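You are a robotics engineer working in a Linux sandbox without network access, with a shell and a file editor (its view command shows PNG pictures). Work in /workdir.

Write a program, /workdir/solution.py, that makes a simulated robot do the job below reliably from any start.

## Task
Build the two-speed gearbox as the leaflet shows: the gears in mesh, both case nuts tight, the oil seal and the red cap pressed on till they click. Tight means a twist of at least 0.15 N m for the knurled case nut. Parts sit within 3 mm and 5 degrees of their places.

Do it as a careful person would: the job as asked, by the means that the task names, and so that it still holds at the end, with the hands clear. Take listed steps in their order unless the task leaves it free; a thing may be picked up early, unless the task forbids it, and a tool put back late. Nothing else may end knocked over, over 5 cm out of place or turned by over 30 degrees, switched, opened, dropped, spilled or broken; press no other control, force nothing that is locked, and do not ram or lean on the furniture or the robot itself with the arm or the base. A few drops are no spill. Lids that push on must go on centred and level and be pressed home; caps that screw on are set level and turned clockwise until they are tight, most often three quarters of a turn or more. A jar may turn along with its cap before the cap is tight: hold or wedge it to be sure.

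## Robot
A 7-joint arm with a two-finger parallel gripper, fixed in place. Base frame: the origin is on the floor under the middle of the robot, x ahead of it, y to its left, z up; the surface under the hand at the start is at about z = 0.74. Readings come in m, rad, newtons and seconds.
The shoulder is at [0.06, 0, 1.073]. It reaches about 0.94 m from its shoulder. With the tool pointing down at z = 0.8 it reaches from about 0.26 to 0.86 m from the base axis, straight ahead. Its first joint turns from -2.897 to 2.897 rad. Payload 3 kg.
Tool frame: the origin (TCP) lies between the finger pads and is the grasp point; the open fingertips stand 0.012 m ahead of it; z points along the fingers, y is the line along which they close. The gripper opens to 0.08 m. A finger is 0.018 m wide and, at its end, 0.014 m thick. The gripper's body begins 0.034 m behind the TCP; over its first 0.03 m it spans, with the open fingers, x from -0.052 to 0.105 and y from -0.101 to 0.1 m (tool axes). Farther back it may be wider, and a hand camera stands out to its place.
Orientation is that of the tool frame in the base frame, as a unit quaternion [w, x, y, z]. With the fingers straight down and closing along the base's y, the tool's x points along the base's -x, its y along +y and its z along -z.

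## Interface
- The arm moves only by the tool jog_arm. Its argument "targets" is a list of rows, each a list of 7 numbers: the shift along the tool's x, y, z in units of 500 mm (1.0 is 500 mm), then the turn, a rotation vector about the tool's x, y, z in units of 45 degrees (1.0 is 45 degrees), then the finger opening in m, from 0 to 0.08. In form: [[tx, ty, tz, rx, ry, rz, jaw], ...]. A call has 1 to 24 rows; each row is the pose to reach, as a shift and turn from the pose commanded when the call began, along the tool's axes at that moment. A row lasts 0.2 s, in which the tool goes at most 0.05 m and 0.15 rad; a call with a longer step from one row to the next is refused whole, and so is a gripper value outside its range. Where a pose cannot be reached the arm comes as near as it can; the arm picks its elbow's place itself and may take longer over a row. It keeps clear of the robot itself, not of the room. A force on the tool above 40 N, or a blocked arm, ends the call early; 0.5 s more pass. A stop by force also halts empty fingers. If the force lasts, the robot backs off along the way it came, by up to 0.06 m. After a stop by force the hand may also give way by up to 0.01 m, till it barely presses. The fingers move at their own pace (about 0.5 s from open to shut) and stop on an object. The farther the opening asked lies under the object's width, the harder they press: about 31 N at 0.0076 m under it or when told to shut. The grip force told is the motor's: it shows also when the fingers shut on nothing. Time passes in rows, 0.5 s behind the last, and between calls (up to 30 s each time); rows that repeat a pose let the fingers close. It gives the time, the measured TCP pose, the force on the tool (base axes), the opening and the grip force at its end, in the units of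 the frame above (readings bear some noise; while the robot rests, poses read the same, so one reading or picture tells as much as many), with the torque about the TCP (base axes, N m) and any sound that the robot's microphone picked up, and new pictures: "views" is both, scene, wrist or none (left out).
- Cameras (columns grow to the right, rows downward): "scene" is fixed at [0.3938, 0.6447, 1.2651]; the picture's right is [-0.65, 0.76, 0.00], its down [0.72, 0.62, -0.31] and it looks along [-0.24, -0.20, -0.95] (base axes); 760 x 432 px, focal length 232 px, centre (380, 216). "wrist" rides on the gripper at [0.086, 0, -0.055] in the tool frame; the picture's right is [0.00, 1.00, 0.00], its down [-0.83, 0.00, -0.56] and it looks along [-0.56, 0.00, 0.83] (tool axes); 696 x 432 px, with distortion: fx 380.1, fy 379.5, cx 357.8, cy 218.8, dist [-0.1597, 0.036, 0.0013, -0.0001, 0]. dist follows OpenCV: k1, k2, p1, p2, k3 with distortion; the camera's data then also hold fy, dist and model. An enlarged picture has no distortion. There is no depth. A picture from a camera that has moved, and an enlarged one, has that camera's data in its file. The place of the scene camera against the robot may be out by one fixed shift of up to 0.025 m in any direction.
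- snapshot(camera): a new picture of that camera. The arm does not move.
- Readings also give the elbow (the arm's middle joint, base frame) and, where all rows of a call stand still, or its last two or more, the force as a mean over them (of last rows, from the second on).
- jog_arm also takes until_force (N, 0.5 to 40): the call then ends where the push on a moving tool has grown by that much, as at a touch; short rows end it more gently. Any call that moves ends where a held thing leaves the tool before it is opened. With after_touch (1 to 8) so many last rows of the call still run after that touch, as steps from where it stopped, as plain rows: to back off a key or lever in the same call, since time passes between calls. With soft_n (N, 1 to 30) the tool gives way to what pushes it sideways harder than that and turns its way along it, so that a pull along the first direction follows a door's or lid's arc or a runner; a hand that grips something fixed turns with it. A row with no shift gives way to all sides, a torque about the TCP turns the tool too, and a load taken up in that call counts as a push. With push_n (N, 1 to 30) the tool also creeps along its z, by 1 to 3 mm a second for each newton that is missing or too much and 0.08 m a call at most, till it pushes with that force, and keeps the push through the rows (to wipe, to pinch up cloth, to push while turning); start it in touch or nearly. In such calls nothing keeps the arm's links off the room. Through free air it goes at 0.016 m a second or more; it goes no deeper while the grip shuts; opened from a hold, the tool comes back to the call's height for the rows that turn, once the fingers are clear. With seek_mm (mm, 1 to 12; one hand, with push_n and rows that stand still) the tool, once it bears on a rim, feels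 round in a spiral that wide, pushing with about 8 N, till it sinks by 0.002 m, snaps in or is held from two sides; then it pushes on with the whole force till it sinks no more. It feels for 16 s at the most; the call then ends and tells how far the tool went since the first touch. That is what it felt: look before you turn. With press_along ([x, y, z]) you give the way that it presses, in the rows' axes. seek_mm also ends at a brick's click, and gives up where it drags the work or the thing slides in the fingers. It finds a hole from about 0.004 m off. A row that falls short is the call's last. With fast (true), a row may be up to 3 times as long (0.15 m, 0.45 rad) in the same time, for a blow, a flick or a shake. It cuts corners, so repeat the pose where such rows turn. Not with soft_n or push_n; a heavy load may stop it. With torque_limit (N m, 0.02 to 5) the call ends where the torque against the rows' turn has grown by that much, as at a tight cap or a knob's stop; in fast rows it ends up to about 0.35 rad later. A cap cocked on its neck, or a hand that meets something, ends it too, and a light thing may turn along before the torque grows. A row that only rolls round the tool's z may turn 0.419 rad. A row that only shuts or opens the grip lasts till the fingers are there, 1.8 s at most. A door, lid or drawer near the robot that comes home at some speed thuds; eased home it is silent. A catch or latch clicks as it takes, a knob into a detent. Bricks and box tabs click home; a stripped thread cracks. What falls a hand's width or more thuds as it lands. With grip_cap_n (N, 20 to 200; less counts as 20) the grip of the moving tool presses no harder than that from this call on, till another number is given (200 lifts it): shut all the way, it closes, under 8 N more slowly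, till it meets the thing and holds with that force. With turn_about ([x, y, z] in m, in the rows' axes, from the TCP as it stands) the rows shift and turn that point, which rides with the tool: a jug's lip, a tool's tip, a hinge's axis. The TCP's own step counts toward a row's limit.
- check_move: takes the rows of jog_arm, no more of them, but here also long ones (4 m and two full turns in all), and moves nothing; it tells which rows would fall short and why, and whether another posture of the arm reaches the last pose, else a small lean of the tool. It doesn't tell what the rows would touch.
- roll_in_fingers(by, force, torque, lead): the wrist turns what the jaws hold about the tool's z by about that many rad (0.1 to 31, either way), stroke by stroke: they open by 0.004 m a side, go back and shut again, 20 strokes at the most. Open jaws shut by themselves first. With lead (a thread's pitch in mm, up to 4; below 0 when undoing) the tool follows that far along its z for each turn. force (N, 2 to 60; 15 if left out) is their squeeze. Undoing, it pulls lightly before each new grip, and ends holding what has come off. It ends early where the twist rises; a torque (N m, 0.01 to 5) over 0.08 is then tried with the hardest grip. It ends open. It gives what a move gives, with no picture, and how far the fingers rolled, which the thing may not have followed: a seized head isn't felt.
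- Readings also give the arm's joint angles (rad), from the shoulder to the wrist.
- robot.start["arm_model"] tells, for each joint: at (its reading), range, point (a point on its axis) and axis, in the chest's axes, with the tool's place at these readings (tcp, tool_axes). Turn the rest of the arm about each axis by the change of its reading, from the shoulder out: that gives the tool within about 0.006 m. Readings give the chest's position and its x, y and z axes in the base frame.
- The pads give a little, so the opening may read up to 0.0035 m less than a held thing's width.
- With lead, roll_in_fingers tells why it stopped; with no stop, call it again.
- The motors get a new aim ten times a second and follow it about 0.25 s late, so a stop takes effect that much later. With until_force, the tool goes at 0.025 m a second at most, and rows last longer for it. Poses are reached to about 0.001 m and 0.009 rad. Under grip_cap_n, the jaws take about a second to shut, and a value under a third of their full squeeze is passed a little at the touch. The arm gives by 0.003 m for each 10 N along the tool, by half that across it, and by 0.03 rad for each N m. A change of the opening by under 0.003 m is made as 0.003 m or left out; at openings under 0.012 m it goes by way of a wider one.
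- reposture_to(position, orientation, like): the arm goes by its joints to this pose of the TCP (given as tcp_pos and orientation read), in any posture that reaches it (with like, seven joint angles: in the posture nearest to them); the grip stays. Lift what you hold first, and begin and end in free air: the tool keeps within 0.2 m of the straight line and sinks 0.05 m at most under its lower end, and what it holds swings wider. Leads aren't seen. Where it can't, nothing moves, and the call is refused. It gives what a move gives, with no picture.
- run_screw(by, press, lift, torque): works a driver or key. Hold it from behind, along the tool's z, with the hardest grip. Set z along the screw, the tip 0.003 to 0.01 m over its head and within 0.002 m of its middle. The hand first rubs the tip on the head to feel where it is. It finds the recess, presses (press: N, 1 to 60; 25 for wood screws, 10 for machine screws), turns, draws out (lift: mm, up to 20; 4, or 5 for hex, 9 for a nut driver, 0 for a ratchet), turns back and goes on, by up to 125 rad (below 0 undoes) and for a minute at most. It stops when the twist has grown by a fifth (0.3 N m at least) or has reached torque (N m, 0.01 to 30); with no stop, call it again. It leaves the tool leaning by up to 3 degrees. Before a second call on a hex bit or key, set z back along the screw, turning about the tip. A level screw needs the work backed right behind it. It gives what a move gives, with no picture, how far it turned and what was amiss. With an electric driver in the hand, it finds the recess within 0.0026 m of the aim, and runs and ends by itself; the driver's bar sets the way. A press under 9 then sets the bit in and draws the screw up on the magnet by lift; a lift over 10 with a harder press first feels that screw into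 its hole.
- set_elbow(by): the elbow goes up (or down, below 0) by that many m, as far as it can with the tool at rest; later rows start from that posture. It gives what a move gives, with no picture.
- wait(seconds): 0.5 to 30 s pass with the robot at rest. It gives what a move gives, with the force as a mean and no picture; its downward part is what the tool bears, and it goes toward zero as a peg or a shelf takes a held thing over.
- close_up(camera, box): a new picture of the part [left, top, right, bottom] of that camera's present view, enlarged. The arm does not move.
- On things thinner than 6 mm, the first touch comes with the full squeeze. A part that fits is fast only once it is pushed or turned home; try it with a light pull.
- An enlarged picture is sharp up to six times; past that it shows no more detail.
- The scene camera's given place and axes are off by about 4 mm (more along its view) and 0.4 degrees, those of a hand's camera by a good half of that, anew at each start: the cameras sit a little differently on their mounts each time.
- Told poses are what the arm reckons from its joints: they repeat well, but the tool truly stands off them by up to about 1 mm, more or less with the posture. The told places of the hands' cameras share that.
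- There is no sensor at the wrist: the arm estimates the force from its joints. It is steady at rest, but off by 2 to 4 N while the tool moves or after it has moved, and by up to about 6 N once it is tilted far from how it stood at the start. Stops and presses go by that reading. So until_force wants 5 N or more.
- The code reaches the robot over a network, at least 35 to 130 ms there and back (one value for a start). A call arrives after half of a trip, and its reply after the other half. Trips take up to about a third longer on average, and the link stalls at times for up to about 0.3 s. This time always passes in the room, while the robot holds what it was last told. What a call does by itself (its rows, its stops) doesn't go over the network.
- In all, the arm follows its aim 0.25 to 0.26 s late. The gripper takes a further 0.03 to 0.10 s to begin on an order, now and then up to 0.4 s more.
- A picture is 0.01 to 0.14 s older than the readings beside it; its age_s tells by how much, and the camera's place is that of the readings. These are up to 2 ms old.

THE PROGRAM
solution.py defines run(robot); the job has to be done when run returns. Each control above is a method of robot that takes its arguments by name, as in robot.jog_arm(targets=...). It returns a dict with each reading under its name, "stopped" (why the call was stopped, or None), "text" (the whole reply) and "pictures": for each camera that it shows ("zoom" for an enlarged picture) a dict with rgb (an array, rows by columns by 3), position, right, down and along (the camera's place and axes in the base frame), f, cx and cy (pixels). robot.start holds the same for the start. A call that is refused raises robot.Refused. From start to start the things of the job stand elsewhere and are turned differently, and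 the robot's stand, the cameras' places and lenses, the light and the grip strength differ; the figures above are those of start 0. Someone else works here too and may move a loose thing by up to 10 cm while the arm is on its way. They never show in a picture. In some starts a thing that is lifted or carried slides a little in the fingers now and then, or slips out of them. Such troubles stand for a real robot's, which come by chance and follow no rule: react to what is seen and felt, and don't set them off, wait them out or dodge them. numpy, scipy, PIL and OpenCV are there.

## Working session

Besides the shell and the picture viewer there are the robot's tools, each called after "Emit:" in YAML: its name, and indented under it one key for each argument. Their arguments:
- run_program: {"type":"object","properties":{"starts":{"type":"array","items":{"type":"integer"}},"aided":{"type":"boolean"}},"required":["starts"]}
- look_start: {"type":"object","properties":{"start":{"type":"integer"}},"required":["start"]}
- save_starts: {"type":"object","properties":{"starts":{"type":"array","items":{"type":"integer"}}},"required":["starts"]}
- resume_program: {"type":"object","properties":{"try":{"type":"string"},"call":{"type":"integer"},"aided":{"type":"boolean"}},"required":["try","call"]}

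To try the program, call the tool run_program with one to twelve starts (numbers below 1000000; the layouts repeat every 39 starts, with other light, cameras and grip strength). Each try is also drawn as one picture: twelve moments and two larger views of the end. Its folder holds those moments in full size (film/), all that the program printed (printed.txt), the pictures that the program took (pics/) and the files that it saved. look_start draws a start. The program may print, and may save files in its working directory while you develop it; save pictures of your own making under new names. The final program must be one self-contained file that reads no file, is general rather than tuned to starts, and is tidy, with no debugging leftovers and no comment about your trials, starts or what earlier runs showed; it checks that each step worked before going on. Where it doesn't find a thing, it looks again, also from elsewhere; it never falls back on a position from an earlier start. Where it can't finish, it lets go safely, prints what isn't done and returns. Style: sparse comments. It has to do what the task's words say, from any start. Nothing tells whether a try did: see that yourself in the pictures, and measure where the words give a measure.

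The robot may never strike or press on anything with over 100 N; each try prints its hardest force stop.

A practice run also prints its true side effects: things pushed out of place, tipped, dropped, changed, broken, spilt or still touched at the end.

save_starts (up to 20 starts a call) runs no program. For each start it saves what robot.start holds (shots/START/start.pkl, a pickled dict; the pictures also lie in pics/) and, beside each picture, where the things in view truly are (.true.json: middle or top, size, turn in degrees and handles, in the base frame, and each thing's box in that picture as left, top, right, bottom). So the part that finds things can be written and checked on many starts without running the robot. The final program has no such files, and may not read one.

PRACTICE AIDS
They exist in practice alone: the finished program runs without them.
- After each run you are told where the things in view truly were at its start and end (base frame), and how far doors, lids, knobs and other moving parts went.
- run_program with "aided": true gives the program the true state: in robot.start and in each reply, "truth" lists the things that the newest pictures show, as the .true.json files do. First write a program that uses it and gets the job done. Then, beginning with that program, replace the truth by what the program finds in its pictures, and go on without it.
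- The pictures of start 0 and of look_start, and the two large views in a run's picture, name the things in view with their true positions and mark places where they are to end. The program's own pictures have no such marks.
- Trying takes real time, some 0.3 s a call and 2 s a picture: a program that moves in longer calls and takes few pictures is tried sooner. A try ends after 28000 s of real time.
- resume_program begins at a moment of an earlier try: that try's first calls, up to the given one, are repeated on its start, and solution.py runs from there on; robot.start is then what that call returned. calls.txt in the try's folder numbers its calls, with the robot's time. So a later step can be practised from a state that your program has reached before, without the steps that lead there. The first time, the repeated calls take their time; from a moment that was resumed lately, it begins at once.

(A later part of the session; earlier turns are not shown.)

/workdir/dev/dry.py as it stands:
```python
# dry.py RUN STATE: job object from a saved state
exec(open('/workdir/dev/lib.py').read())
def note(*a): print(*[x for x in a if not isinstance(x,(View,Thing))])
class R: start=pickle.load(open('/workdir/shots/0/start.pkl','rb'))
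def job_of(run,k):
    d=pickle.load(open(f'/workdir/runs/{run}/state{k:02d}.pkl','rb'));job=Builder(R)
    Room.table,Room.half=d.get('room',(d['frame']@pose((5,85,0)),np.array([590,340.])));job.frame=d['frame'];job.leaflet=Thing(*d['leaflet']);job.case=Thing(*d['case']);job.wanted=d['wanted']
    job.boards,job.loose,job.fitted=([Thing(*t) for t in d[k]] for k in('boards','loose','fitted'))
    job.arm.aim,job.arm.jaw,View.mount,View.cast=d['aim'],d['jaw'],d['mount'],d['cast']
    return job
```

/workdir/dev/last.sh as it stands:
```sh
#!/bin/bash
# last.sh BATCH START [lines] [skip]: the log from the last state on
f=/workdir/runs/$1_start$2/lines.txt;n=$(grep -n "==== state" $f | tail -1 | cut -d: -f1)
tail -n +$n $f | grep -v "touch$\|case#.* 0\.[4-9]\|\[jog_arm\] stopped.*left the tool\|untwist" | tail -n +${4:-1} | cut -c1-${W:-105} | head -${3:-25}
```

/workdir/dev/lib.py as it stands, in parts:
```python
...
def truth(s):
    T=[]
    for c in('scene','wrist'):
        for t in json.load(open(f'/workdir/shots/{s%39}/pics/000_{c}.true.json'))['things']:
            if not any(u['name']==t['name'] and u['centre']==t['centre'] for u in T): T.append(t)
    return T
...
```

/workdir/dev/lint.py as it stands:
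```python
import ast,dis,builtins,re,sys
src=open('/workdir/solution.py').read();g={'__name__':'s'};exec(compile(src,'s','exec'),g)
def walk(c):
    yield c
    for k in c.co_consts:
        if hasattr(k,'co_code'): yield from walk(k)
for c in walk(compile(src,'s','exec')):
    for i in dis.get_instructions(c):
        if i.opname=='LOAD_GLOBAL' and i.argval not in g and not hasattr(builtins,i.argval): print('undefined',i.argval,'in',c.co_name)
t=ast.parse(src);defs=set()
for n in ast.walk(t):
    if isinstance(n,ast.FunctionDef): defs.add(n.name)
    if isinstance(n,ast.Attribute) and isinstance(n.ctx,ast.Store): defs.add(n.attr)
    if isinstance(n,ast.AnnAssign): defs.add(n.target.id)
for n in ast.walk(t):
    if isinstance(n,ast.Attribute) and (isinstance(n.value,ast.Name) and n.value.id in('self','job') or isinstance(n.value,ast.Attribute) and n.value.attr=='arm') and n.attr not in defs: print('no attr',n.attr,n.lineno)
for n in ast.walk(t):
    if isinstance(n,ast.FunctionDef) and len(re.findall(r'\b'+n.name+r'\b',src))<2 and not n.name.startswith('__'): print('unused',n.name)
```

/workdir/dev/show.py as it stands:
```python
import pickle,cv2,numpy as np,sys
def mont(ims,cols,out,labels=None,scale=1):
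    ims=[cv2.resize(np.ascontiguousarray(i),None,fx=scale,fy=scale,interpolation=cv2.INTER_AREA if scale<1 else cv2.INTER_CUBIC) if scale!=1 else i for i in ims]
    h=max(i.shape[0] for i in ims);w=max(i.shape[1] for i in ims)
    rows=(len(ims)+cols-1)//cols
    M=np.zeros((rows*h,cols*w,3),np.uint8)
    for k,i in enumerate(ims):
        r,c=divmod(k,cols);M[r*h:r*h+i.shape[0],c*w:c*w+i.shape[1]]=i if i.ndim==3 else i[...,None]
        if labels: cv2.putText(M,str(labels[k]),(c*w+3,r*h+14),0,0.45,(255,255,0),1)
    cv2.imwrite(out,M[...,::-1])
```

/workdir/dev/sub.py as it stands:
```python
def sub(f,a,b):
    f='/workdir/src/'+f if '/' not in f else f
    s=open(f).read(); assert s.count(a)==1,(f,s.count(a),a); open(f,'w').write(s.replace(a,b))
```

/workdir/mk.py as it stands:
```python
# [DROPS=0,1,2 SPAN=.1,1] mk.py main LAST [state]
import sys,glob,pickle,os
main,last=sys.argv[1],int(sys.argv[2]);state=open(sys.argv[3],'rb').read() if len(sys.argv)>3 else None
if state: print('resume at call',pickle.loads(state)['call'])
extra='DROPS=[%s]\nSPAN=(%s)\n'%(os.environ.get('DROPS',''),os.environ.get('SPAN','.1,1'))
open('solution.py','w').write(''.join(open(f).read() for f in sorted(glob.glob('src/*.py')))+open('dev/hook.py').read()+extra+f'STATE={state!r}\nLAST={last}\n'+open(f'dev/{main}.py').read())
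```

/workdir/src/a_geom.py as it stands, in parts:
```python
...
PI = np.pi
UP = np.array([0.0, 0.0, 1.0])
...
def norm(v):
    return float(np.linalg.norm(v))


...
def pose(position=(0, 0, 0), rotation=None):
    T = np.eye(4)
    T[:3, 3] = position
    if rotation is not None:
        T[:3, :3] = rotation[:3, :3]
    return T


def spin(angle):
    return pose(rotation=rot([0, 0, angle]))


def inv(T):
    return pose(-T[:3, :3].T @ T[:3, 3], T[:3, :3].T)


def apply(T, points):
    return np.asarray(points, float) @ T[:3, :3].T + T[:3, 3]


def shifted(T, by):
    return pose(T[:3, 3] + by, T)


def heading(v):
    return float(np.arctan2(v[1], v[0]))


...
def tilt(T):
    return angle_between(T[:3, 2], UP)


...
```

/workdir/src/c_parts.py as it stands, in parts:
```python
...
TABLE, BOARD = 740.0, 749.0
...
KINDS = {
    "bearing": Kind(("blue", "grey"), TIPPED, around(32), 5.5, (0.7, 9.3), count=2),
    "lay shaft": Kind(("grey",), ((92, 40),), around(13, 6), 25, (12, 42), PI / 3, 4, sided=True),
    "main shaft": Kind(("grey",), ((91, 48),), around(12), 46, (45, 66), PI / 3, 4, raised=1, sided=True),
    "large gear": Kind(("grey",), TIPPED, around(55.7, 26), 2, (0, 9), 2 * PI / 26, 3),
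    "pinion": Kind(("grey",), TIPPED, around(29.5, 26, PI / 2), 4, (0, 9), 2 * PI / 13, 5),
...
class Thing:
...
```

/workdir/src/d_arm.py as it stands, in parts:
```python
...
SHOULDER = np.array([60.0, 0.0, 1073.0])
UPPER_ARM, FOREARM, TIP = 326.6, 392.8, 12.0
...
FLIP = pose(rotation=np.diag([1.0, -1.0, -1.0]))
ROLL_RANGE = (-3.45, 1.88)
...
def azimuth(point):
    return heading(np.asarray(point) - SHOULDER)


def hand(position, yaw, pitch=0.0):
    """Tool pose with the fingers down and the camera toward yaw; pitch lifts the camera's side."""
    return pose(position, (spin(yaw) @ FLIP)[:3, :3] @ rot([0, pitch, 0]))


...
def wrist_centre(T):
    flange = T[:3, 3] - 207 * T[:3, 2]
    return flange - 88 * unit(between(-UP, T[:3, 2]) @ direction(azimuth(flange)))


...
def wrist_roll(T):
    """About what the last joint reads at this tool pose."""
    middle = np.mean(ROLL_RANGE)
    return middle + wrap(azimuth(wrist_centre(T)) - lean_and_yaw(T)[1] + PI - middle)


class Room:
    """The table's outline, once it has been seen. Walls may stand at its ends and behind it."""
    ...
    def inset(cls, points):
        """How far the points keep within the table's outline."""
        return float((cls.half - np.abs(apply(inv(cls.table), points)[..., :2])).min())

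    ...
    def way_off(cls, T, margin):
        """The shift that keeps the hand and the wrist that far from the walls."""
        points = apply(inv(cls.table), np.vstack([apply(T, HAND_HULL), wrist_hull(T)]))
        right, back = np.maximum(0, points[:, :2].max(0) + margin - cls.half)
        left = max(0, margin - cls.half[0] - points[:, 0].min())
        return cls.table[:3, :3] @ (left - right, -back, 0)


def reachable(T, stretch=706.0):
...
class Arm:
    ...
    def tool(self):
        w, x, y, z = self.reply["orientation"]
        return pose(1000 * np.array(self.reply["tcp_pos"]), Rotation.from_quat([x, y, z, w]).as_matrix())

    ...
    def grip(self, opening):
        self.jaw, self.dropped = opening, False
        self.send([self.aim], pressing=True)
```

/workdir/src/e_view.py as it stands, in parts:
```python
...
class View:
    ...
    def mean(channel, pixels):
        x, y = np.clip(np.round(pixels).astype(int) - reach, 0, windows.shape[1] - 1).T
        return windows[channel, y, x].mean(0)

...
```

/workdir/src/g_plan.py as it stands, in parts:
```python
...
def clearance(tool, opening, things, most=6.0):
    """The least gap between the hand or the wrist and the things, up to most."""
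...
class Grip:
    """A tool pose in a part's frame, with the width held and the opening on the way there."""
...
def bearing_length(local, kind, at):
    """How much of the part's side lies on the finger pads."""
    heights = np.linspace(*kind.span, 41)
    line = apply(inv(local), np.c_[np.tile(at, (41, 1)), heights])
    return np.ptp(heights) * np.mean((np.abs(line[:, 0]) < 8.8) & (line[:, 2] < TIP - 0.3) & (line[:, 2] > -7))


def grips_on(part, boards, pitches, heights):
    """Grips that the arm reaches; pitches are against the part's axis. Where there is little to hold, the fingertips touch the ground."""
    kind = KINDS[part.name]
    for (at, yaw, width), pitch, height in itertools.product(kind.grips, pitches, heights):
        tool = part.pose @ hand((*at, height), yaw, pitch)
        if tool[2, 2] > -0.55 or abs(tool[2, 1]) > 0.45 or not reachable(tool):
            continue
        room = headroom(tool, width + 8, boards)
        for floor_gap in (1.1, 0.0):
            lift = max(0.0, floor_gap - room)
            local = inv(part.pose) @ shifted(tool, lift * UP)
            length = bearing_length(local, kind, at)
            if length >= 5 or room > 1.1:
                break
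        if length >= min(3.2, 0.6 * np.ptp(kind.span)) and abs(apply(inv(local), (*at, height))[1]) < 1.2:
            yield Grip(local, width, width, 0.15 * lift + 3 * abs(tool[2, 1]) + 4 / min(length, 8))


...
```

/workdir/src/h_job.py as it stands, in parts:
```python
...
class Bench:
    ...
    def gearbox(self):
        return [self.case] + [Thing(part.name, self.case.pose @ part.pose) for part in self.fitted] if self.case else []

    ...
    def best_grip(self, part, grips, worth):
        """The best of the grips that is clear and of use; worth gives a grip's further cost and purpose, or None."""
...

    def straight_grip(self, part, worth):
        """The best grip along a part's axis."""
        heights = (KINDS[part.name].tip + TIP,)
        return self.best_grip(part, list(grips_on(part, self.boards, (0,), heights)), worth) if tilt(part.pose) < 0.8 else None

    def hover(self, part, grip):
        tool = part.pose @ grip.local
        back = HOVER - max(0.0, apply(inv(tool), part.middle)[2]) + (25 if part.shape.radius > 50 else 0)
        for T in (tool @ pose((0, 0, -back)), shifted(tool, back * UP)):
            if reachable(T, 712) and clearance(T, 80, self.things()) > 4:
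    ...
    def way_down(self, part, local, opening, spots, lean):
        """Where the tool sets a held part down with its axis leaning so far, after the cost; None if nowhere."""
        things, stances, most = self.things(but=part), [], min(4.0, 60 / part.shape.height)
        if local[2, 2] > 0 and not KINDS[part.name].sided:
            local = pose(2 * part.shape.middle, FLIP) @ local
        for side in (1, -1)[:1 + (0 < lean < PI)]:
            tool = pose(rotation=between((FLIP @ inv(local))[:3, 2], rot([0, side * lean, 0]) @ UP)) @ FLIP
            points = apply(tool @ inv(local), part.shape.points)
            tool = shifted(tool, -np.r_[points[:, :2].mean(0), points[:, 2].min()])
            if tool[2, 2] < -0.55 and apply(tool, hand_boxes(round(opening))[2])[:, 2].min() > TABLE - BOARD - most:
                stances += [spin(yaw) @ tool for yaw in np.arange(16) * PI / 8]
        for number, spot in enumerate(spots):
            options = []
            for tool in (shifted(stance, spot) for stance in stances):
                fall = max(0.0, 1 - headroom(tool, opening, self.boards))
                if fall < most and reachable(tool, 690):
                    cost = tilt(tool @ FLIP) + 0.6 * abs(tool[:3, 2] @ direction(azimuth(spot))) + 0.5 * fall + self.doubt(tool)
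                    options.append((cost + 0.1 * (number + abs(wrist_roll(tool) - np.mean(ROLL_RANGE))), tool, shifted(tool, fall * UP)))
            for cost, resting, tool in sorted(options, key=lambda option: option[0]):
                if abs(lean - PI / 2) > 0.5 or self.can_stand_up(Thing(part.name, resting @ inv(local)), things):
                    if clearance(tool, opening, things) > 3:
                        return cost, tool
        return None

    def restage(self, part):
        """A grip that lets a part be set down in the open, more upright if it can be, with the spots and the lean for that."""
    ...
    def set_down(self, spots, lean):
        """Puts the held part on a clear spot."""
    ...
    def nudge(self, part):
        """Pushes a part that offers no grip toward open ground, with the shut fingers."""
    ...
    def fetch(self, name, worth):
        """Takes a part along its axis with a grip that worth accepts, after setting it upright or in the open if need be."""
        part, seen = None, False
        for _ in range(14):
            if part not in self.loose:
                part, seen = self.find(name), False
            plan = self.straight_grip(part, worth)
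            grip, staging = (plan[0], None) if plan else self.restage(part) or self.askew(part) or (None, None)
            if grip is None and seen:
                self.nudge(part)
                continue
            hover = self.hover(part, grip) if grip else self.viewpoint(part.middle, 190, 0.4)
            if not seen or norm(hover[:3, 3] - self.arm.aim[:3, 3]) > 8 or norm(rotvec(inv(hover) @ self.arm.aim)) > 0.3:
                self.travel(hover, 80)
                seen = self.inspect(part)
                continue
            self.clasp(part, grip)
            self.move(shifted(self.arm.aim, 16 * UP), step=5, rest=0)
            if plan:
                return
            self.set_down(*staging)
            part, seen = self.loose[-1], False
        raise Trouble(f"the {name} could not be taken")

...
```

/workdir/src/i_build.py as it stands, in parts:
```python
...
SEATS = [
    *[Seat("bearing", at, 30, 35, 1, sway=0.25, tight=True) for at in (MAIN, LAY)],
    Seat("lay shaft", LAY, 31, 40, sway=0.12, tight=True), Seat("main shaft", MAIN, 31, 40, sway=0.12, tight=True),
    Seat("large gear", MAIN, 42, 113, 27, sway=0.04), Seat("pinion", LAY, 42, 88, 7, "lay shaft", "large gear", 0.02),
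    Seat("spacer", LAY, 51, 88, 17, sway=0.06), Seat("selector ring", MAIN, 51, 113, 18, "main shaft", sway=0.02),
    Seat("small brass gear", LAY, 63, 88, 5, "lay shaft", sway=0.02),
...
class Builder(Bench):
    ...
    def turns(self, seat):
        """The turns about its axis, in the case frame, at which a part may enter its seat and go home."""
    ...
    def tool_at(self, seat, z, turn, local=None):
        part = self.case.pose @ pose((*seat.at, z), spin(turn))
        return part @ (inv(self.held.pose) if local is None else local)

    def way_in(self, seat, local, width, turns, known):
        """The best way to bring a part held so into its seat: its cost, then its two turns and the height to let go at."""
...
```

```bash
cd /workdir; cat > /tmp/d1.py <<'EOF'
exec(open('/workdir/dev/dry.py').read())
for run in ('036_start7','036_start18'):
    job=job_of(run,12); seat=SEATS[12]
    print(run, job.case.pose[:3,3], np.degrees(heading(job.case.pose[:3,0])), np.degrees(azimuth(job.case.middle)))
    part=[p for p in job.loose if p.name=='dowel'][0]
    print(part.pose[:3,3], tilt(part.pose))
    grips=list(grips_on(part,job.boards,(0,),(KINDS['dowel'].tip+TIP,)))
    print(len(grips), KINDS['dowel'])
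    g=grips[0]
    for first,last in job.turns(seat):
        T=job.tool_at(seat,seat.z,first,g.local)
        th=job.gearbox()+[job.leaflet]+job.loose
        r=[reachable(shifted(T,u*UP)) for u in (0,80)]
        print(int(np.degrees(first)), r, round(wrist_roll(T),2), int(norm(wrist_centre(T)-SHOULDER)), [round(float(clearance(shifted(T,d*UP),g.width+5,th,3)),1) for d in (0,3,7)], [ (t.name) for t in th if clearance(shifted(T,3*UP),g.width+5,[t],3)<.9])
EOF
python3 /tmp/d1.py
```

```text
036_start7 [ 476.83 -106.45  739.41] 89.86135059458219 -14.327109094252737
[372.23 144.95 749.  ] 0.00021629406783285144
20 Kind(colours=('brass',), leans=((65, 16), (90, 24)), grips=[((0, 0), 0.0, 8), ((0, 0), 0.2617993877991494, 8), ((0, 0), 0.5235987755982988, 8), ((0, 0), 0.7853981633974483, 8), ((0, 0), 1.0471975511965976, 8), ((0, 0), 1.3089969389957472, 8), ((0, 0), 1.5707963267948966, 8), ((0, 0), 1.832595714594046, 8), ((0, 0), 2.0943951023931953, 8), ((0, 0), 2.356194490192345, 8), ((0, 0), 2.6179938779914944, 8), ((0, 0), 2.8797932657906435, 8), ((0, 0), 3.141592653589793, 8), ((0, 0), 3.4033920413889427, 8), ((0, 0), 3.665191429188092, 8), ((0, 0), 3.926990816987241, 8), ((0, 0), 4.1887902047863905, 8), ((0, 0), 4.4505895925855405, 8), ((0, 0), 4.71238898038469, 8), ((0, 0), 4.974188368183839, 8), ((0, 0), 5.235987755982989, 8), ((0, 0), 5.497787143782138, 8), ((0, 0), 5.759586531581287, 8), ((0, 0), 6.021385919380436, 8)], tip=11, span=(0.8, 21.2), period=0.0, phases=1, count=2, raised=0.0, sided=False)
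0 [np.True_, np.True_] 1.23 314 [-14.5, -14.3, -14.0] ['main shaft', 'large gear', 'large brass gear', 'washer']
14 [np.True_, np.True_] 0.96 314 [-19.0, -18.2, -15.0] ['main shaft', 'large gear', 'large brass gear', 'washer']
29 [np.True_, np.True_] 0.7 314 [-1.0, -8.4, -1.0] ['main shaft', 'large gear', 'large brass gear', 'washer']
45 [np.True_, np.True_] 0.44 314 [-1.0, -1.6, -1.6] ['large gear', 'large brass gear']
59 [np.True_, np.True_] 0.18 314 [-4.0, -1.0, 1.0] ['case']
75 [np.True_, np.True_] -0.08 314 [-5.9, -5.9, -3.5] ['case', 'main shaft']
90 [np.True_, np.True_] -0.35 314 [-9.5, -7.5, -3.5] ['main shaft']
105 [np.True_, np.True_] -0.61 314 [-9.2, -7.5, -3.5] ['main shaft']
119 [np.True_, np.True_] -0.87 314 [-9.1, -7.5, -3.5] ['main shaft']
135 [np.True_, np.True_] -1.13 314 [-4.0, -1.0, 0.6] ['case', 'main shaft']
150 [np.True_, np.True_] -1.39 314 [-4.0, -1.0, -0.3] ['case', 'large gear', 'large brass gear']
165 [np.True_, np.True_] -1.65 314 [-1.0, -4.4, -1.0] ['case', 'main shaft', 'large gear', 'large brass gear', 'washer']
180 [np.True_, np.True_] -1.92 314 [-14.5, -14.3, -14.0] ['main shaft', 'large gear', 'large brass gear', 'washer']
195 [np.True_, np.True_] -2.18 314 [-19.0, -18.2, -15.0] ['main shaft', 'large gear', 'large brass gear', 'washer']
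210 [np.True_, np.True_] -2.44 314 [-1.0, -8.4, -1.0] ['main shaft', 'large gear', 'large brass gear', 'washer']
224 [np.True_, np.True_] -2.7 314 [-1.0, -1.6, -1.6] ['large gear', 'large brass gear']
239 [np.True_, np.True_] -2.96 314 [-4.0, -1.0, 1.0] ['case']
255 [np.True_, np.True_] -3.23 314 [0.6, 0.6, 3.0] ['case']
270 [False, False] -3.49 314 [1.0, 3.0, 3.0] []
285 [False, False] -3.75 314 [1.0, 3.0, 3.0] []
300 [False, False] 2.27 314 [1.0, 3.0, 3.0] []
315 [False, False] 2.01 314 [-4.0, -1.0, 2.0] ['case']
330 [np.True_, np.True_] 1.75 314 [-4.0, -1.0, -0.3] ['case', 'large gear', 'large brass gear']
344 [np.True_, np.True_] 1.49 314 [-1.0, -4.4, -1.0] ['case', 'main shaft', 'large gear', 'large brass gear', 'washer']
036_start18 [ 488.87 -212.97  739.9 ] 86.87148916666354 -26.40981735972632
[639.15 -69.19 743.89] 1.5017049407548846
0 Kind(colours=('brass',), leans=((65, 16), (90, 24)), grips=[((0, 0), 0.0, 8), ((0, 0), 0.2617993877991494, 8), ((0, 0), 0.5235987755982988, 8), ((0, 0), 0.7853981633974483, 8), ((0, 0), 1.0471975511965976, 8), ((0, 0), 1.3089969389957472, 8), ((0, 0), 1.5707963267948966, 8), ((0, 0), 1.832595714594046, 8), ((0, 0), 2.0943951023931953, 8), ((0, 0), 2.356194490192345, 8), ((0, 0), 2.6179938779914944, 8), ((0, 0), 2.8797932657906435, 8), ((0, 0), 3.141592653589793, 8), ((0, 0), 3.4033920413889427, 8), ((0, 0), 3.665191429188092, 8), ((0, 0), 3.926990816987241, 8), ((0, 0), 4.1887902047863905, 8), ((0, 0), 4.4505895925855405, 8), ((0, 0), 4.71238898038469, 8), ((0, 0), 4.974188368183839, 8), ((0, 0), 5.235987755982989, 8), ((0, 0), 5.497787143782138, 8), ((0, 0), 5.759586531581287, 8), ((0, 0), 6.021385919380436, 8)], tip=11, span=(0.8, 21.2), period=0.0, phases=1, count=2, raised=0.0, sided=False)Traceback (most recent call last):
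  File "/tmp/d1.py", line 9, in <module>
    g=grips[0]
      ~~~~~^^^
IndexError: list index out of range
```

```bash
cd /workdir; cat src/c_parts.py | sed -n 60,127p; cat > /tmp/d2.py <<'EOF'
exec(open('/workdir/dev/dry.py').read())
job=job_of('036_start28',17); seat=SEATS[17]
part=[p for p in job.loose if p.name=='seal'][0]
print(part.pose[:3,3], tilt(part.pose), norm((part.middle-SHOULDER)[:2]), np.degrees(azimuth(part.middle)))
print('room', Room.table[:3,3], np.degrees(heading(Room.table[:3,0])), Room.half, 'inset', Room.inset(part.middle), apply(inv(Room.table),part.middle))
print([ (t.name, np.round(t.middle)) for t in job.loose+job.boards])
for yaw in np.arange(0,360,30):
  row=[]
  for pitch in (-50,-40,-30,-20,20,30,40,50):
    T=hand(part.middle+8*UP,np.radians(yaw),np.radians(pitch))
    w=wrist_centre(T)-SHOULDER
    if norm(w)<715: row.append((pitch,int(norm(w)),round(wrist_roll(T),1),int(norm(Room.way_off(T,5))),int(reachable(T))))
  print(yaw,row)
EOF
python3 /tmp/d2.py; dev/last.sh 036 28 12
```

```text
}


TIPPED = ((17, 10), (34, 14))
ROLLING = ((17, 8), (35, 12), (55, 12), (90, 24))
TUMBLING = ROLLING + ((125, 12), (145, 12), (163, 8))


def around(width, count=24, first=0.0):
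    """Grips across a part's axis: the middle of each, the camera's side and the width held."""
    return [((0, 0), first + 2 * PI * k / count, width) for k in range(count)]


def along_band():
    spots = [((x, y), 0.0) for x in (-6, 8, 15, 22) for y in (-46, 46)]
    spots += [((32 + 26 * np.cos(a), side * (20 + 26 * np.sin(a))), side * a + PI / 2) for a in (1.05, 1.3) for side in (1, -1)]
    return [(at, turn + half, 12.5) for at, turn in spots for half in (0, PI)]


@dataclass
class Kind:
    """How a part looks, may lie and is held."""
    colours: tuple
    leans: tuple            # (degrees, directions to try)
    grips: list
    tip: float              # height of the fingertips over the part's foot
    span: tuple             # the heights between which the fingers may bear on it
    period: float = 0.0     # the turn after which its outline repeats
    phases: int = 1
    count: int = 1
    raised: float = 0.0     # height of its rest over the board
    sided: bool = False     # has a right way up


KINDS = {
    "bearing": Kind(("blue", "grey"), TIPPED, around(32), 5.5, (0.7, 9.3), count=2),
    "lay shaft": Kind(("grey",), ((92, 40),), around(13, 6), 25, (12, 42), PI / 3, 4, sided=True),
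    "main shaft": Kind(("grey",), ((91, 48),), around(12), 46, (45, 66), PI / 3, 4, raised=1, sided=True),
    "large gear": Kind(("grey",), TIPPED, around(55.7, 26), 2, (0, 9), 2 * PI / 26, 3),
    "pinion": Kind(("grey",), TIPPED, around(29.5, 26, PI / 2), 4, (0, 9), 2 * PI / 13, 5),
    "selector ring": Kind(("grey",), ROLLING, around(32), 1.5, (0.4, 11.6), PI / 3, 2),
    "spacer": Kind(("bronze",), ROLLING, around(22), 3, (0.5, 11.5)),
    "small brass gear": Kind(("brass",), TIPPED, around(37.7, 34, PI / 2), 2, (0, 9), 2 * PI / 17, 4),
    "large brass gear": Kind(("brass",), TIPPED, around(47.6, 22), 4, (0, 9), 2 * PI / 22, 3),
    "washer": Kind(("grey",), TIPPED, around(26), -2.5, (0, 2), raised=8),
    "dowel": Kind(("brass",), ((65, 16), (90, 24)), around(8), 11, (0.8, 21.2), count=2),
    "gasket": Kind(("green",), (), along_band(), -2.5, (0, 1.5), 2 * PI, 72, raised=8, sided=True),
    "cover": Kind(("grey",), (), around(34, 2), 37.5, (37, 46), 2 * PI, 72, sided=True),
    "nut": Kind(("grey",), TUMBLING, around(22), 5, (4.4, 12.6), count=2, sided=True),
    "seal": Kind(("deep green", "green"), ROLLING, around(22), 2, (0.7, 7.3)),
    "sprocket": Kind(("grey",), TIPPED, around(51.6, 12), 1.2, (2.4, 5.7), PI / 6, 4),
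    "cap": Kind(("red",), TUMBLING, around(18), 2, (0, 10.8), sided=True),
}


class Thing:
    def __init__(self, name, T):
        self.name, self.shape, self.pose = name, SHAPES[name], T

    @property
    def middle(self):
        return apply(self.pose, self.shape.middle)

    @property
    def skin(self):
        return apply(self.pose, self.shape.skin)


[ 594.   -698.93  749.  ] 2.9356361627137033e-05 879.5806197101887 -52.6194564568246
room [ 602.5  -303.75  740.  ] -89.99999999999999 [586.25 337.5 ] inset 191.06692059733246 [395.18  -8.5   13.  ]
[('sprocket', array([ 641., -486.,  753.])), ('seal', array([ 594., -699.,  753.])), ('cap', array([ 550., -616.,  755.])), ('holder board', array([516., -16., 753.])), ('gear board', array([ 505., -567.,  752.]))]
0 []
30 []
60 []
90 []
120 [(-50, 709, np.float64(0.1), 0, 0), (-40, 711, np.float64(0.1), 0, 0)]
150 [(-50, 713, np.float64(-0.5), 0, 0)]
180 []
210 []
240 []
270 []
300 [(40, 711, np.float64(-3.0), 0, 0), (50, 709, np.float64(-3.0), 0, 0)]
330 [(50, 713, np.float64(-3.6), 0, 0)]
626 ==== state 17 seal t=1088 cpu=114
628 inspect#116 seal 0.82 [ 594.2 -699.2  753. ] tilt 0
628 TROUBLE there is no grip on the seal
632 inspect#117 seal 0.82 [ 594. -699.  753.] tilt 0
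632 TROUBLE there is no grip on the seal
636 inspect#118 seal 0.81 [ 594. -699.  753.] tilt 0
636 TROUBLE there is no grip on the seal
640 inspect#119 seal 0.81 [ 594. -699.  753.] tilt 0
640 TROUBLE there is no grip on the seal
644 inspect#120 seal 0.81 [ 594. -699.  753.] tilt 0
644 TROUBLE there is no grip on the seal
648 inspect#121 seal 0.82 [ 594. -699.  753.] tilt 0
```

```bash
cd /workdir; cat > /tmp/d3.py <<'EOF'
exec(open('/workdir/dev/lib.py').read())
rows=[]
for s in range(39):
    T=truth(s)
    far=sorted(((norm(1000*np.array(t['centre'])-SHOULDER),t['name']) for t in T if not any(w in t['name'] for w in ('board','leaflet','table','tray','rack'))),reverse=True)[:2]
    c=[t for t in T if 'case' in t['name'] and 'nut' not in t['name']]
    cc=1000*np.array(c[0]['centre']) if c else None
    print(s,[(int(a),b) for a,b in far], (int(norm((cc-SHOULDER)[:2])),int(np.degrees(azimuth(cc))),c[0].get('turn_deg',c[0].get('turn'))) if c else None)
print([t for t in truth(28) if 'seal' in t['name']])
EOF
python3 /tmp/d3.py; grep -n "reachable(" src/*.py | cut -c1-170
```

```text
0 [(854, 'bronze spacer'), (836, 'small brass gear')] (586, 81, None)
1 [(876, 'gearbox cover'), (864, 'chain sprocket')] (534, 43, None)
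2 [(872, 'large brass gear'), (871, 'small brass gear')] (584, 29, None)
3 [(810, 'large brass gear'), (796, 'black selector ring')] (603, 79, None)
4 [(920, 'large gear'), (826, 'black selector ring')] (596, 24, None)
5 [(911, 'small pinion'), (891, 'large brass gear')] (650, 38, None)
6 [(819, 'large brass gear'), (787, 'chain sprocket')] (532, -18, None)
7 [(807, 'black selector ring'), (773, 'small pinion')] (431, -14, None)
8 [(933, 'large brass gear'), (833, 'small brass gear')] (555, -27, None)
9 [(902, 'large brass gear'), (840, 'bronze spacer')] (651, 76, None)
10 [(891, 'small pinion'), (867, 'black selector ring')] (512, 25, None)
11 [(892, 'chain sprocket'), (834, 'small brass gear')] (633, 39, None)
12 [(915, 'large brass gear'), (884, 'black selector ring')] (658, 71, None)
13 [(858, 'black selector ring'), (857, 'small pinion')] (583, 34, None)
14 [(928, 'large brass gear'), (919, 'chain sprocket')] (659, 31, None)
15 [(925, 'bronze spacer'), (846, 'large gear')] (581, -31, None)
16 [(888, 'bronze spacer'), (808, 'small brass gear')] (535, -22, None)
17 [(795, 'small brass gear'), (794, 'chain sprocket')] (573, 33, None)
18 [(837, 'black selector ring'), (792, 'large gear')] (478, -26, None)
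19 [(848, 'large brass gear'), (846, 'black selector ring')] (613, 72, None)
20 [(918, 'small pinion'), (908, 'bronze spacer')] (665, 39, None)
21 [(795, 'small brass gear'), (794, 'black selector ring')] (467, -19, None)
22 [(902, 'black selector ring'), (820, 'large brass gear')] (563, -21, None)
23 [(869, 'small brass gear'), (818, 'chain sprocket')] (622, 34, None)
24 [(910, 'gearbox cover'), (848, 'brass dowel')] (647, 53, None)
25 [(889, 'small pinion'), (848, 'small brass gear')] (710, 39, None)
26 [(834, 'bronze spacer'), (830, 'chain sprocket')] (567, 33, None)
27 [(870, 'small pinion'), (864, 'large brass gear')] (589, 33, None)
28 [(909, 'large brass gear'), (868, 'small pinion')] (574, -33, None)
29 [(912, 'chain sprocket'), (897, 'black selector ring')] (614, 72, None)
30 [(741, 'black selector ring'), (736, 'bronze spacer')] (519, -10, None)
31 [(835, 'thrust washer'), (806, 'chain sprocket')] (606, -28, None)
32 [(887, 'black selector ring'), (799, 'thrust washer')] (570, -15, None)
33 [(885, 'chain sprocket'), (866, 'black selector ring')] (642, 30, None)
34 [(891, 'large brass gear'), (884, 'bronze spacer')] (534, -23, None)
35 [(892, 'small pinion'), (813, 'gearbox cover')] (598, 75, None)
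36 [(746, 'small brass gear'), (743, 'gearbox cover')] (505, -11, None)
37 [(892, 'bronze spacer'), (870, 'small brass gear')] (663, 30, None)
38 [(856, 'bronze spacer'), (831, 'brass dowel')] (611, 35, None)
[]
src/d_arm.py:62:def reachable(T, stretch=706.0):
src/g_plan.py:63:        if tool[2, 2] > -0.55 or abs(tool[2, 1]) > 0.45 or not reachable(tool):
src/h_job.py:85:            if reachable(T, 695):
src/h_job.py:270:            if reachable(T, 712) and clearance(T, 80, self.things()) > 4:
src/h_job.py:326:        return sideways and wrist_roll(tool) < ROLL_RANGE[1] - 0.2 and reachable(tool, 690) and clearance(tool, 40, things) > 5
src/h_job.py:343:                if fall < most and reachable(tool, 690):
src/h_job.py:422:        return sum(reachable(T) and clearance(T, opening, things) > 3 for T in tools)
src/h_job.py:444:                if touching > 2.5 and all(reachable(T) for T in path):
src/i_build.py:68:            if not all(reachable(shifted(T, up * UP)) for T in tools for up in (0, 80)) or np.ptp([wrist_roll(T) for T in tools]) > 2:
```

```bash
cd /workdir; cp -r src bak/src_04; cat dev/sub.py; cat > /tmp/e1.py <<'EOF'
exec(open('/workdir/dev/sub.py').read())
sub('d_arm.py','def reachable(T, stretch=706.0):','def reachable(T, stretch=716.0):')
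sub('g_plan.py','''            yield Grip(local, width, width, 0.15 * lift + 3 * abs(tool[2, 1]) + 4 / min(length, 8))''',
'''            strain = max(0.0, norm(wrist_centre(tool) - SHOULDER) - 700)
            yield Grip(local, width, width, 0.15 * lift + 3 * abs(tool[2, 1]) + 4 / min(length, 8) + 0.4 * strain)''')
sub('h_job.py','''    def straight_grip(self, part, worth):
        """The best grip along a part's axis."""
        heights = (KINDS[part.name].tip + TIP,)
        return self.best_grip(part, list(grips_on(part, self.boards, (0,), heights)), worth) if tilt(part.pose) < 0.8 else None
''','''    def straight_grip(self, part, worth):
        """The best grip along a part's axis; a slender part may be held at a slant."""
        kind = KINDS[part.name]
        for slant in (0.0, 0.2, 0.35)[:(3 if np.ptp(kind.span) > 20 else 1) * (tilt(part.pose) < 0.8)]:
            heights = (kind.tip + TIP * np.cos(slant) + 9 * np.sin(slant),)
            if plan := self.best_grip(part, list(grips_on(part, self.boards, {slant, -slant}, heights)), worth):
                return plan
        return None
''')
EOF
python3 /tmp/e1.py; cat > /tmp/d4.py <<'EOF'
exec(open('/workdir/dev/dry.py').read())
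job=job_of('036_start28',17); seat=SEATS[17]
part=[p for p in job.loose if p.name=='seal'][0]
t=time.time(); plan=job.restage(part); print(time.time()-t)
if plan:
    T=part.pose@plan[0].local; print(np.degrees(tilt(T@FLIP)), wrist_roll(T), norm(wrist_centre(T)-SHOULDER), plan[0].opening, plan[0].cost, plan[1][1])
job=job_of('036_start7',12); seat=SEATS[12]
part=[p for p in job.loose if p.name=='dowel'][0]
known,turns={},job.turns(seat)
t=time.time(); plan=job.straight_grip(part, lambda grip: job.way_in(seat, grip.local, grip.width, turns, known)); print(time.time()-t)
print(plan[0].local, plan[1])
EOF
python3 /tmp/d4.py
```

```text
def sub(f,a,b):
    f='/workdir/src/'+f if '/' not in f else f
    s=open(f).read(); assert s.count(a)==1,(f,s.count(a),a); open(f,'w').write(s.replace(a,b))
0.3694007396697998
39.99836842507738 -2.938601488400785 711.0346990111292 34 7.080563666369239 0.0
5.213845729827881
[[-0.85 -0.5   0.17  0.  ]
 [-0.49  0.87  0.1   0.  ]
 [-0.2   0.   -0.98 24.55]
 [ 0.    0.    0.    1.  ]] (np.float64(4.1887902047863905), np.float64(4.1887902047863905), np.float64(35.5))
```

```bash
cd /workdir; cat > /tmp/d5.py <<'EOF'
exec(open('/workdir/dev/lib.py').read())
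print([t for t in truth(7) if 'case' in t['name'] and 'nut' not in t['name']])
out=[]
for s in range(39):
    c=[t for t in truth(s) if 'case' in t['name'] and 'nut' not in t['name']][0]
    cc=1000*np.array(c['centre']); k=[k for k in c if 'turn' in k or 'yaw' in k][0]
    out.append((s,int(norm((cc-SHOULDER)[:2])),int(np.degrees(azimuth(cc))),c[k]))
print(out)
EOF
python3 /tmp/d5.py
```

```text
[{'name': 'gearbox case', 'centre': [0.478, -0.106, 0.787], 'size': [0.16, 0.15, 0.095], 'yaw': 90.0, 'tilt': 0, 'foot_top_z': [0.74, 0.835], 'box': [361, 177, 443, 245]}, {'name': 'green case gasket', 'centre': [0.45, 0.253, 0.758], 'size': [0.128, 0.104, 0.002], 'yaw': -90.0, 'tilt': 0, 'foot_top_z': [0.757, 0.758], 'box': [258, 277, 333, 337]}]
[(0, 586, 81, -2.0), (1, 534, 43, -113.0), (2, 584, 29, -45.0), (3, 603, 79, 0.0), (4, 596, 24, -47.0), (5, 650, 38, -42.0), (6, 532, -18, -89.0), (7, 431, -14, 90.0), (8, 555, -27, -90.0), (9, 651, 76, -8.0), (10, 512, 25, -136.0), (11, 633, 39, -37.0), (12, 658, 71, -3.0), (13, 583, 34, -35.0), (14, 659, 31, 61.0), (15, 581, -31, -101.0), (16, 535, -22, -90.0), (17, 573, 33, -45.0), (18, 478, -26, 87.0), (19, 613, 72, -5.0), (20, 665, 39, -45.0), (21, 467, -19, 96.0), (22, 563, -21, -84.0), (23, 622, 34, -45.0), (24, 647, 53, -36.0), (25, 710, 39, -46.0), (26, 567, 33, 40.0), (27, 589, 33, -47.0), (28, 574, -33, -88.0), (29, 614, 72, -83.0), (30, 519, -10, -169.0), (31, 606, -28, 83.0), (32, 570, -15, 2.0), (33, 642, 30, -37.0), (34, 534, -23, -88.0), (35, 598, 75, -1.0), (36, 505, -11, -90.0), (37, 663, 30, 60.0), (38, 611, 35, -50.0)]
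```

```bash
cd /workdir; nproc; free -g | head -2; ls runs/036_start17 | head -40 | tr '\n' ' '; cat > dev/t_seats.py <<'EOF'
exec(open('/workdir/dev/dry.py').read())
import multiprocessing as mp
def one(a):
    k,r,rel=a
    job=job_of('036_start17',k); seat=SEATS[k]; Room.half=np.array([np.inf,np.inf])
    job.leaflet=Thing('leaflet',pose((-3000,0,0)))
    job.case.pose=pose(SHOULDER*(1,1,0)+(r,0,TABLE),spin(np.radians(rel)))
    job.boards[0].pose=pose((450,-300,TABLE));job.boards[1].pose=pose((450,3000,TABLE))
    best=None
    for own in (0.3,2.0):
        part=Thing(seat.name,pose((500,-300,BOARD+KINDS[seat.name].raised),spin(own))); job.loose=[part]
        known,turns={},job.turns(seat)
        plan=job.straight_grip(part, lambda grip: job.way_in(seat, grip.local, grip.width, turns, known))
        if not plan: return a,None
        best=max(best or (0,0),(round(plan[1][2]-seat.z-seat.proud,1),round(float(np.degrees(tilt(plan[0].local@FLIP))))))
    return a,best
ks=[int(x) for x in sys.argv[1].split(',')] if len(sys.argv)>1 else range(20)
with mp.Pool(2) as p:
  for k in ks:
    res=p.map(one,[(k,r,rel) for r in (420,710) for rel in range(0,360,20)])
    print(k,SEATS[k].name,'FAIL',[a[1:] for a,b in res if b is None],'drops',sorted({(float(b[0]),b[1]) for a,b in res if b})[-4:],flush=True)
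EOF
timeout 570 python3 dev/t_seats.py 11,12,13,14,15,16,17,18,19
```

```text
2
               total        used        free      shared  buff/cache   available
Mem:               3           0           3           0           0           3
calls.txt film film.png joints.npy lines.txt log.pkl pics printed.txt solution.py state00.pkl state01.pkl state02.pkl state03.pkl state04.pkl state05.pkl state06.pkl state07.pkl state08.pkl state09.pkl state10.pkl state11.pkl state12.pkl state13.pkl state14.pkl state15.pkl state16.pkl state17.pkl state18.pkl state19.pkl state20.pkl 11 dowel FAIL [] drops [(0.0, 0)]
12 dowel FAIL [] drops [(0.0, 0), (1.5, 11)]
13 gasket FAIL [] drops [(6.0, 0)]
14 cover FAIL [(420, 200), (420, 220), (420, 240), (710, 200), (710, 220), (710, 240)] drops [(0.0, 0)]
15 nut FAIL [] drops [(0.0, 0)]
16 nut FAIL [] drops [(0.0, 0)]
17 seal FAIL [] drops [(3.0, 0), (6.0, 0)]
18 sprocket FAIL [] drops [(0.0, 0)]
19 cap FAIL [] drops [(0.0, 0)]
```

```bash
cd /workdir; cat > /tmp/e2.py <<'EOF'
exec(open('/workdir/dev/sub.py').read())
sub('h_job.py','''                    options.append((cost + 0.1 * (number + abs(wrist_roll(tool) - np.mean(ROLL_RANGE))), tool, shifted(tool, fall * UP)))''',
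'''                    roll = abs(wrist_roll(tool) - np.mean(ROLL_RANGE))
                    roll = 4 * abs(roll - PI / 2) if part.shape.radius > 50 else roll     # leaves both sides of a large part in reach
                    options.append((cost + 0.1 * (number + roll), tool, shifted(tool, fall * UP)))''')
EOF
python3 /tmp/e2.py; cat dev/t_lying.py; timeout 570 python3 dev/t_seats.py 0,1,2,3,4,5,6,7,8,9,10
```

```text
exec(open('/workdir/dev/dry.py').read())
def chain(job,part):
    for _ in range(5):
        t=time.time();r=job.restage(part)
        if not r: print('   none %.1fs'%(time.time()-t));return
        g,(spots,lean)=r;w=job.way_down(part,g.local,g.opening,spots,lean);T=part.pose@g.local
        f=lambda T:'%.0f%s j7 %.1f'%(np.degrees(tilt(T@FLIP)),'up' if T[2,0]>0 else 'dn',wrist_roll(T))
        print('   pick',f(T),'h %.0f len %.1f'%(g.local[2,3],bearing_length(g.local,KINDS[part.name],(0,0))),'-> lean %.2f place'%lean,f(w[1]),w[1][:3,3].round(),'%.1fs'%(time.time()-t))
        P=top_up(Thing(part.name,w[1]@inv(g.local)));a=P[:3,2];m=apply(P,part.shape.middle)
        want=UP if lean<1 else -UP if lean>3 else unit(a*(1,1,0));P=pose(m,between(a,want))@shifted(P,-m);P=shifted(P,(BOARD-apply(P,part.shape.points)[:,2].min())*UP);part.pose=P
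        if lean<1: return
if __name__=='__main__':
  for run,k,idx in [('035_start17',2,14),('035_start28',2,12),('035_start9',16,101),('035_start18',12,78),('035_start18',12,84),('035_start2',15,92)]:
    job=job_of(run,k);e=getlog(run)[idx];part=min((p for p in job.loose if p.name==e['name']),key=lambda p:norm(p.middle-e['pose'][:3,3]));part.pose=e['pose']
    if idx==92: part.pose=recognise(part,use(e),job.boards,[])[1].pose
    print(run,part.name,part.middle.round(1),'tilt %.0f'%np.degrees(tilt(part.pose)));chain(job,part)
0 bearing FAIL [(420, 220), (710, 220)] drops [(0.0, 0)]
1 bearing FAIL [(420, 40), (710, 40)] drops [(0.0, 0)]
2 lay shaft FAIL [] drops [(0.0, 0)]
3 main shaft FAIL [] drops [(0.0, 0)]
4 large gear FAIL [] drops [(24.0, 0)]
5 pinion FAIL [] drops [(0.0, 0), (7.0, 0)]
6 spacer FAIL [] drops [(0.0, 0)]
7 selector ring FAIL [] drops [(16.5, 0)]
8 small brass gear FAIL [] drops [(0.0, 0)]
9 large brass gear FAIL [] drops [(1.2, 0)]
10 washer FAIL [] drops [(4.5, 0)]
```

```bash
cd /workdir; cat > /tmp/e3.py <<'EOF'
exec(open('/workdir/dev/sub.py').read())
sub('h_job.py','''        """The best grip along a part's axis; a slender part may be held at a slant."""
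        kind = KINDS[part.name]
        for slant in (0.0, 0.2, 0.35)[:(3 if np.ptp(kind.span) > 20 else 1) * (tilt(part.pose) < 0.8)]:
            heights = (kind.tip + TIP * np.cos(slant) + 9 * np.sin(slant),)
''','''        """The best grip along a part's axis, or failing that at a slight slant to it."""
        kind = KINDS[part.name]
        for slant in (0.0, 0.09, 0.2)[:(part.shape.radius < 20) * 2 + 1] if tilt(part.pose) < 0.8 else ():
            heights = {kind.tip + TIP + rise * slant for rise in (4, 8)}
''')
EOF
python3 /tmp/e3.py; sed -i 's/for r in (420,710) for rel in range(0,360,20)/for r in (560,) for rel in eval(sys.argv[2] if len(sys.argv)>2 else "range(0,360,10)")/' dev/t_seats.py; timeout 570 python3 dev/t_seats.py 0,1 "[*range(20,62,4),*range(200,242,4)]";  timeout 400 python3 dev/t_seats.py 11,12 "range(0,360,7)"
```

```text
0 bearing FAIL [(560, 216), (560, 220), (560, 224), (560, 228), (560, 232), (560, 236)] drops [(0.0, 0)]
1 bearing FAIL [(560, 36), (560, 40), (560, 44), (560, 48), (560, 52), (560, 56)] drops [(0.0, 0)]
11 dowel FAIL [] drops [(0.0, 0)]
12 dowel FAIL [] drops [(0.0, 0), (1.5, 11), (3.0, 5)]
```

```bash
cd /workdir; cat > /tmp/d6.py <<'EOF'
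exec(open('/workdir/dev/dry.py').read())
k,r,rel=0,560,226
job=job_of('036_start17',k); seat=SEATS[k]; Room.half=np.array([np.inf,np.inf])
job.leaflet=Thing('leaflet',pose((-3000,0,0)))
job.case.pose=pose(SHOULDER*(1,1,0)+(r,0,TABLE),spin(np.radians(rel)))
job.boards[0].pose=pose((450,-300,TABLE));job.boards[1].pose=pose((450,3000,TABLE))
th=job.gearbox()
for pitch in (0,-.09,.09,-.2,.2):
  print('pitch',pitch)
  for yaw in range(0,181,15):
    local=hand((0,0,17.5+abs(pitch)*4),0,pitch)
    T=job.tool_at(seat,seat.z,np.radians(yaw),local)
    print('  ',yaw,round(wrist_roll(T),2),[round(float(clearance(shifted(T,d*UP),w,th,3)),1) for w in (37,30.5) for d in (0,1)], round(bearing_length(local,KINDS['bearing'],(0,0)),1)) if pitch in (0,) or yaw in (0,15,30,45) else 0
EOF
python3 /tmp/d6.py
```

```text
pitch 0
   0 -0.78 [-2.0, -1.0, -2.0, -1.0] 3.6
   15 -1.04 [-2.0, -1.0, -2.0, -1.0] 3.6
   30 -1.3 [-2.0, -1.0, -2.0, -1.0] 3.6
   45 -1.56 [0.5, 1.5, 0.5, 1.5] 3.6
   60 -1.83 [-1.0, -1.0, -2.6, -2.6] 3.6
   75 -2.09 [-1.0, -1.0, -1.0, -1.0] 3.6
   90 -2.35 [-1.0, -1.0, -13.5, -12.5] 3.6
   105 -2.61 [-1.0, -1.0, -1.0, -1.0] 3.6
   120 -2.87 [-1.0, -1.0, -2.6, -2.6] 3.6
   135 -3.13 [0.5, 1.5, 0.5, 1.5] 3.6
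   150 -3.4 [0.5, 1.5, 0.5, 1.5] 3.6
   165 -3.66 [0.5, 1.5, 0.5, 1.5] 3.6
   180 -3.92 [0.5, 1.5, 0.5, 1.5] 3.6
pitch -0.09
   0 -0.8 [0.1, 1.1, 0.1, 1.1] 3.1
   15 -1.07 [0.2, 1.0, 0.2, 1.0] 3.1
   30 -1.33 [0.2, 1.1, 0.2, 1.1] 3.1
   45 -1.6 [0.1, 1.1, 0.1, 1.1] 3.1
pitch 0.09
   0 -0.76 [-1.0, -1.0, -1.0, -1.0] 3.1
   15 -1.01 [-5.0, -4.0, -5.0, -4.0] 3.1
   30 -1.27 [-4.4, -3.6, -4.4, -3.6] 3.1
   45 -1.53 [0.1, 1.1, 0.1, 1.1] 3.1
pitch -0.2
   0 -0.83 [-1.0, -1.0, -1.0, -1.0] 2.9
   15 -1.1 [-1.0, 0.7, 0.2, 0.7] 2.9
   30 -1.37 [-1.0, 0.8, -0.2, 0.8] 2.9
   45 -1.64 [-1.0, 0.9, -0.2, 0.7] 2.9
pitch 0.2
   0 -0.73 [-1.0, -7.3, -8.3, -7.3] 2.9
   15 -0.98 [-1.0, -7.1, -8.1, -7.1] 2.9
   30 -1.23 [-1.0, -4.2, -4.2, -4.2] 2.9
   45 -1.49 [-1.0, -4.1, -4.3, -4.1] 2.9
```

```bash
cd /workdir; python3 - <<'EOF'
exec(open('/workdir/dev/sub.py').read())
sub('g_plan.py','length >= min(3.2,','length >= min(3.0,')
sub('h_job.py','''        part, seen = None, False
        for _ in range(14):''','''        part, seen, shifts = None, False, 0
        for _ in range(14):''')
sub('h_job.py','''            if grip is None and seen:
                self.nudge(part)''','''            if not plan and shifts > 1 and tilt(part.pose) < 0.1:
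                break
            if grip is None and seen:
                self.nudge(part)''')
sub('h_job.py','''            self.set_down(*staging)
            part, seen = self.loose[-1], False''','''            shifts += tilt(part.pose) < 0.1
            self.set_down(*staging)
            part, seen = self.loose[-1], False''')
EOF
timeout 570 python3 dev/t_seats.py 0,1 "[*range(20,62,4),*range(200,242,4)]"; timeout 500 python3 dev/t_seats.py 4,5,7,8,9,10,13,15,16,17,18,19 "range(5,360,20)"
```

```text
0 bearing FAIL [] drops [(0.0, 0), (1.0, 5)]
1 bearing FAIL [] drops [(0.0, 0), (1.0, 5)]
4 large gear FAIL [] drops [(24.0, 0)]
5 pinion FAIL [] drops [(0.0, 0), (7.0, 0)]
7 selector ring FAIL [] drops [(16.5, 0)]
8 small brass gear FAIL [] drops [(0.0, 0)]
9 large brass gear FAIL [] drops [(1.2, 0)]
10 washer FAIL [] drops [(4.5, 0)]
13 gasket FAIL [] drops [(6.0, 0)]
15 nut FAIL [] drops [(0.0, 0)]
16 nut FAIL [] drops [(0.0, 0)]
17 seal FAIL [] drops [(3.0, 0)]
18 sprocket FAIL [] drops [(0.0, 0)]
19 cap FAIL [] drops [(0.0, 0)]
```

```bash
cd /workdir; python3 dev/lint.py; python3 mk.py main1 20
```

```text
no attr NORMALS 129
unused run
```

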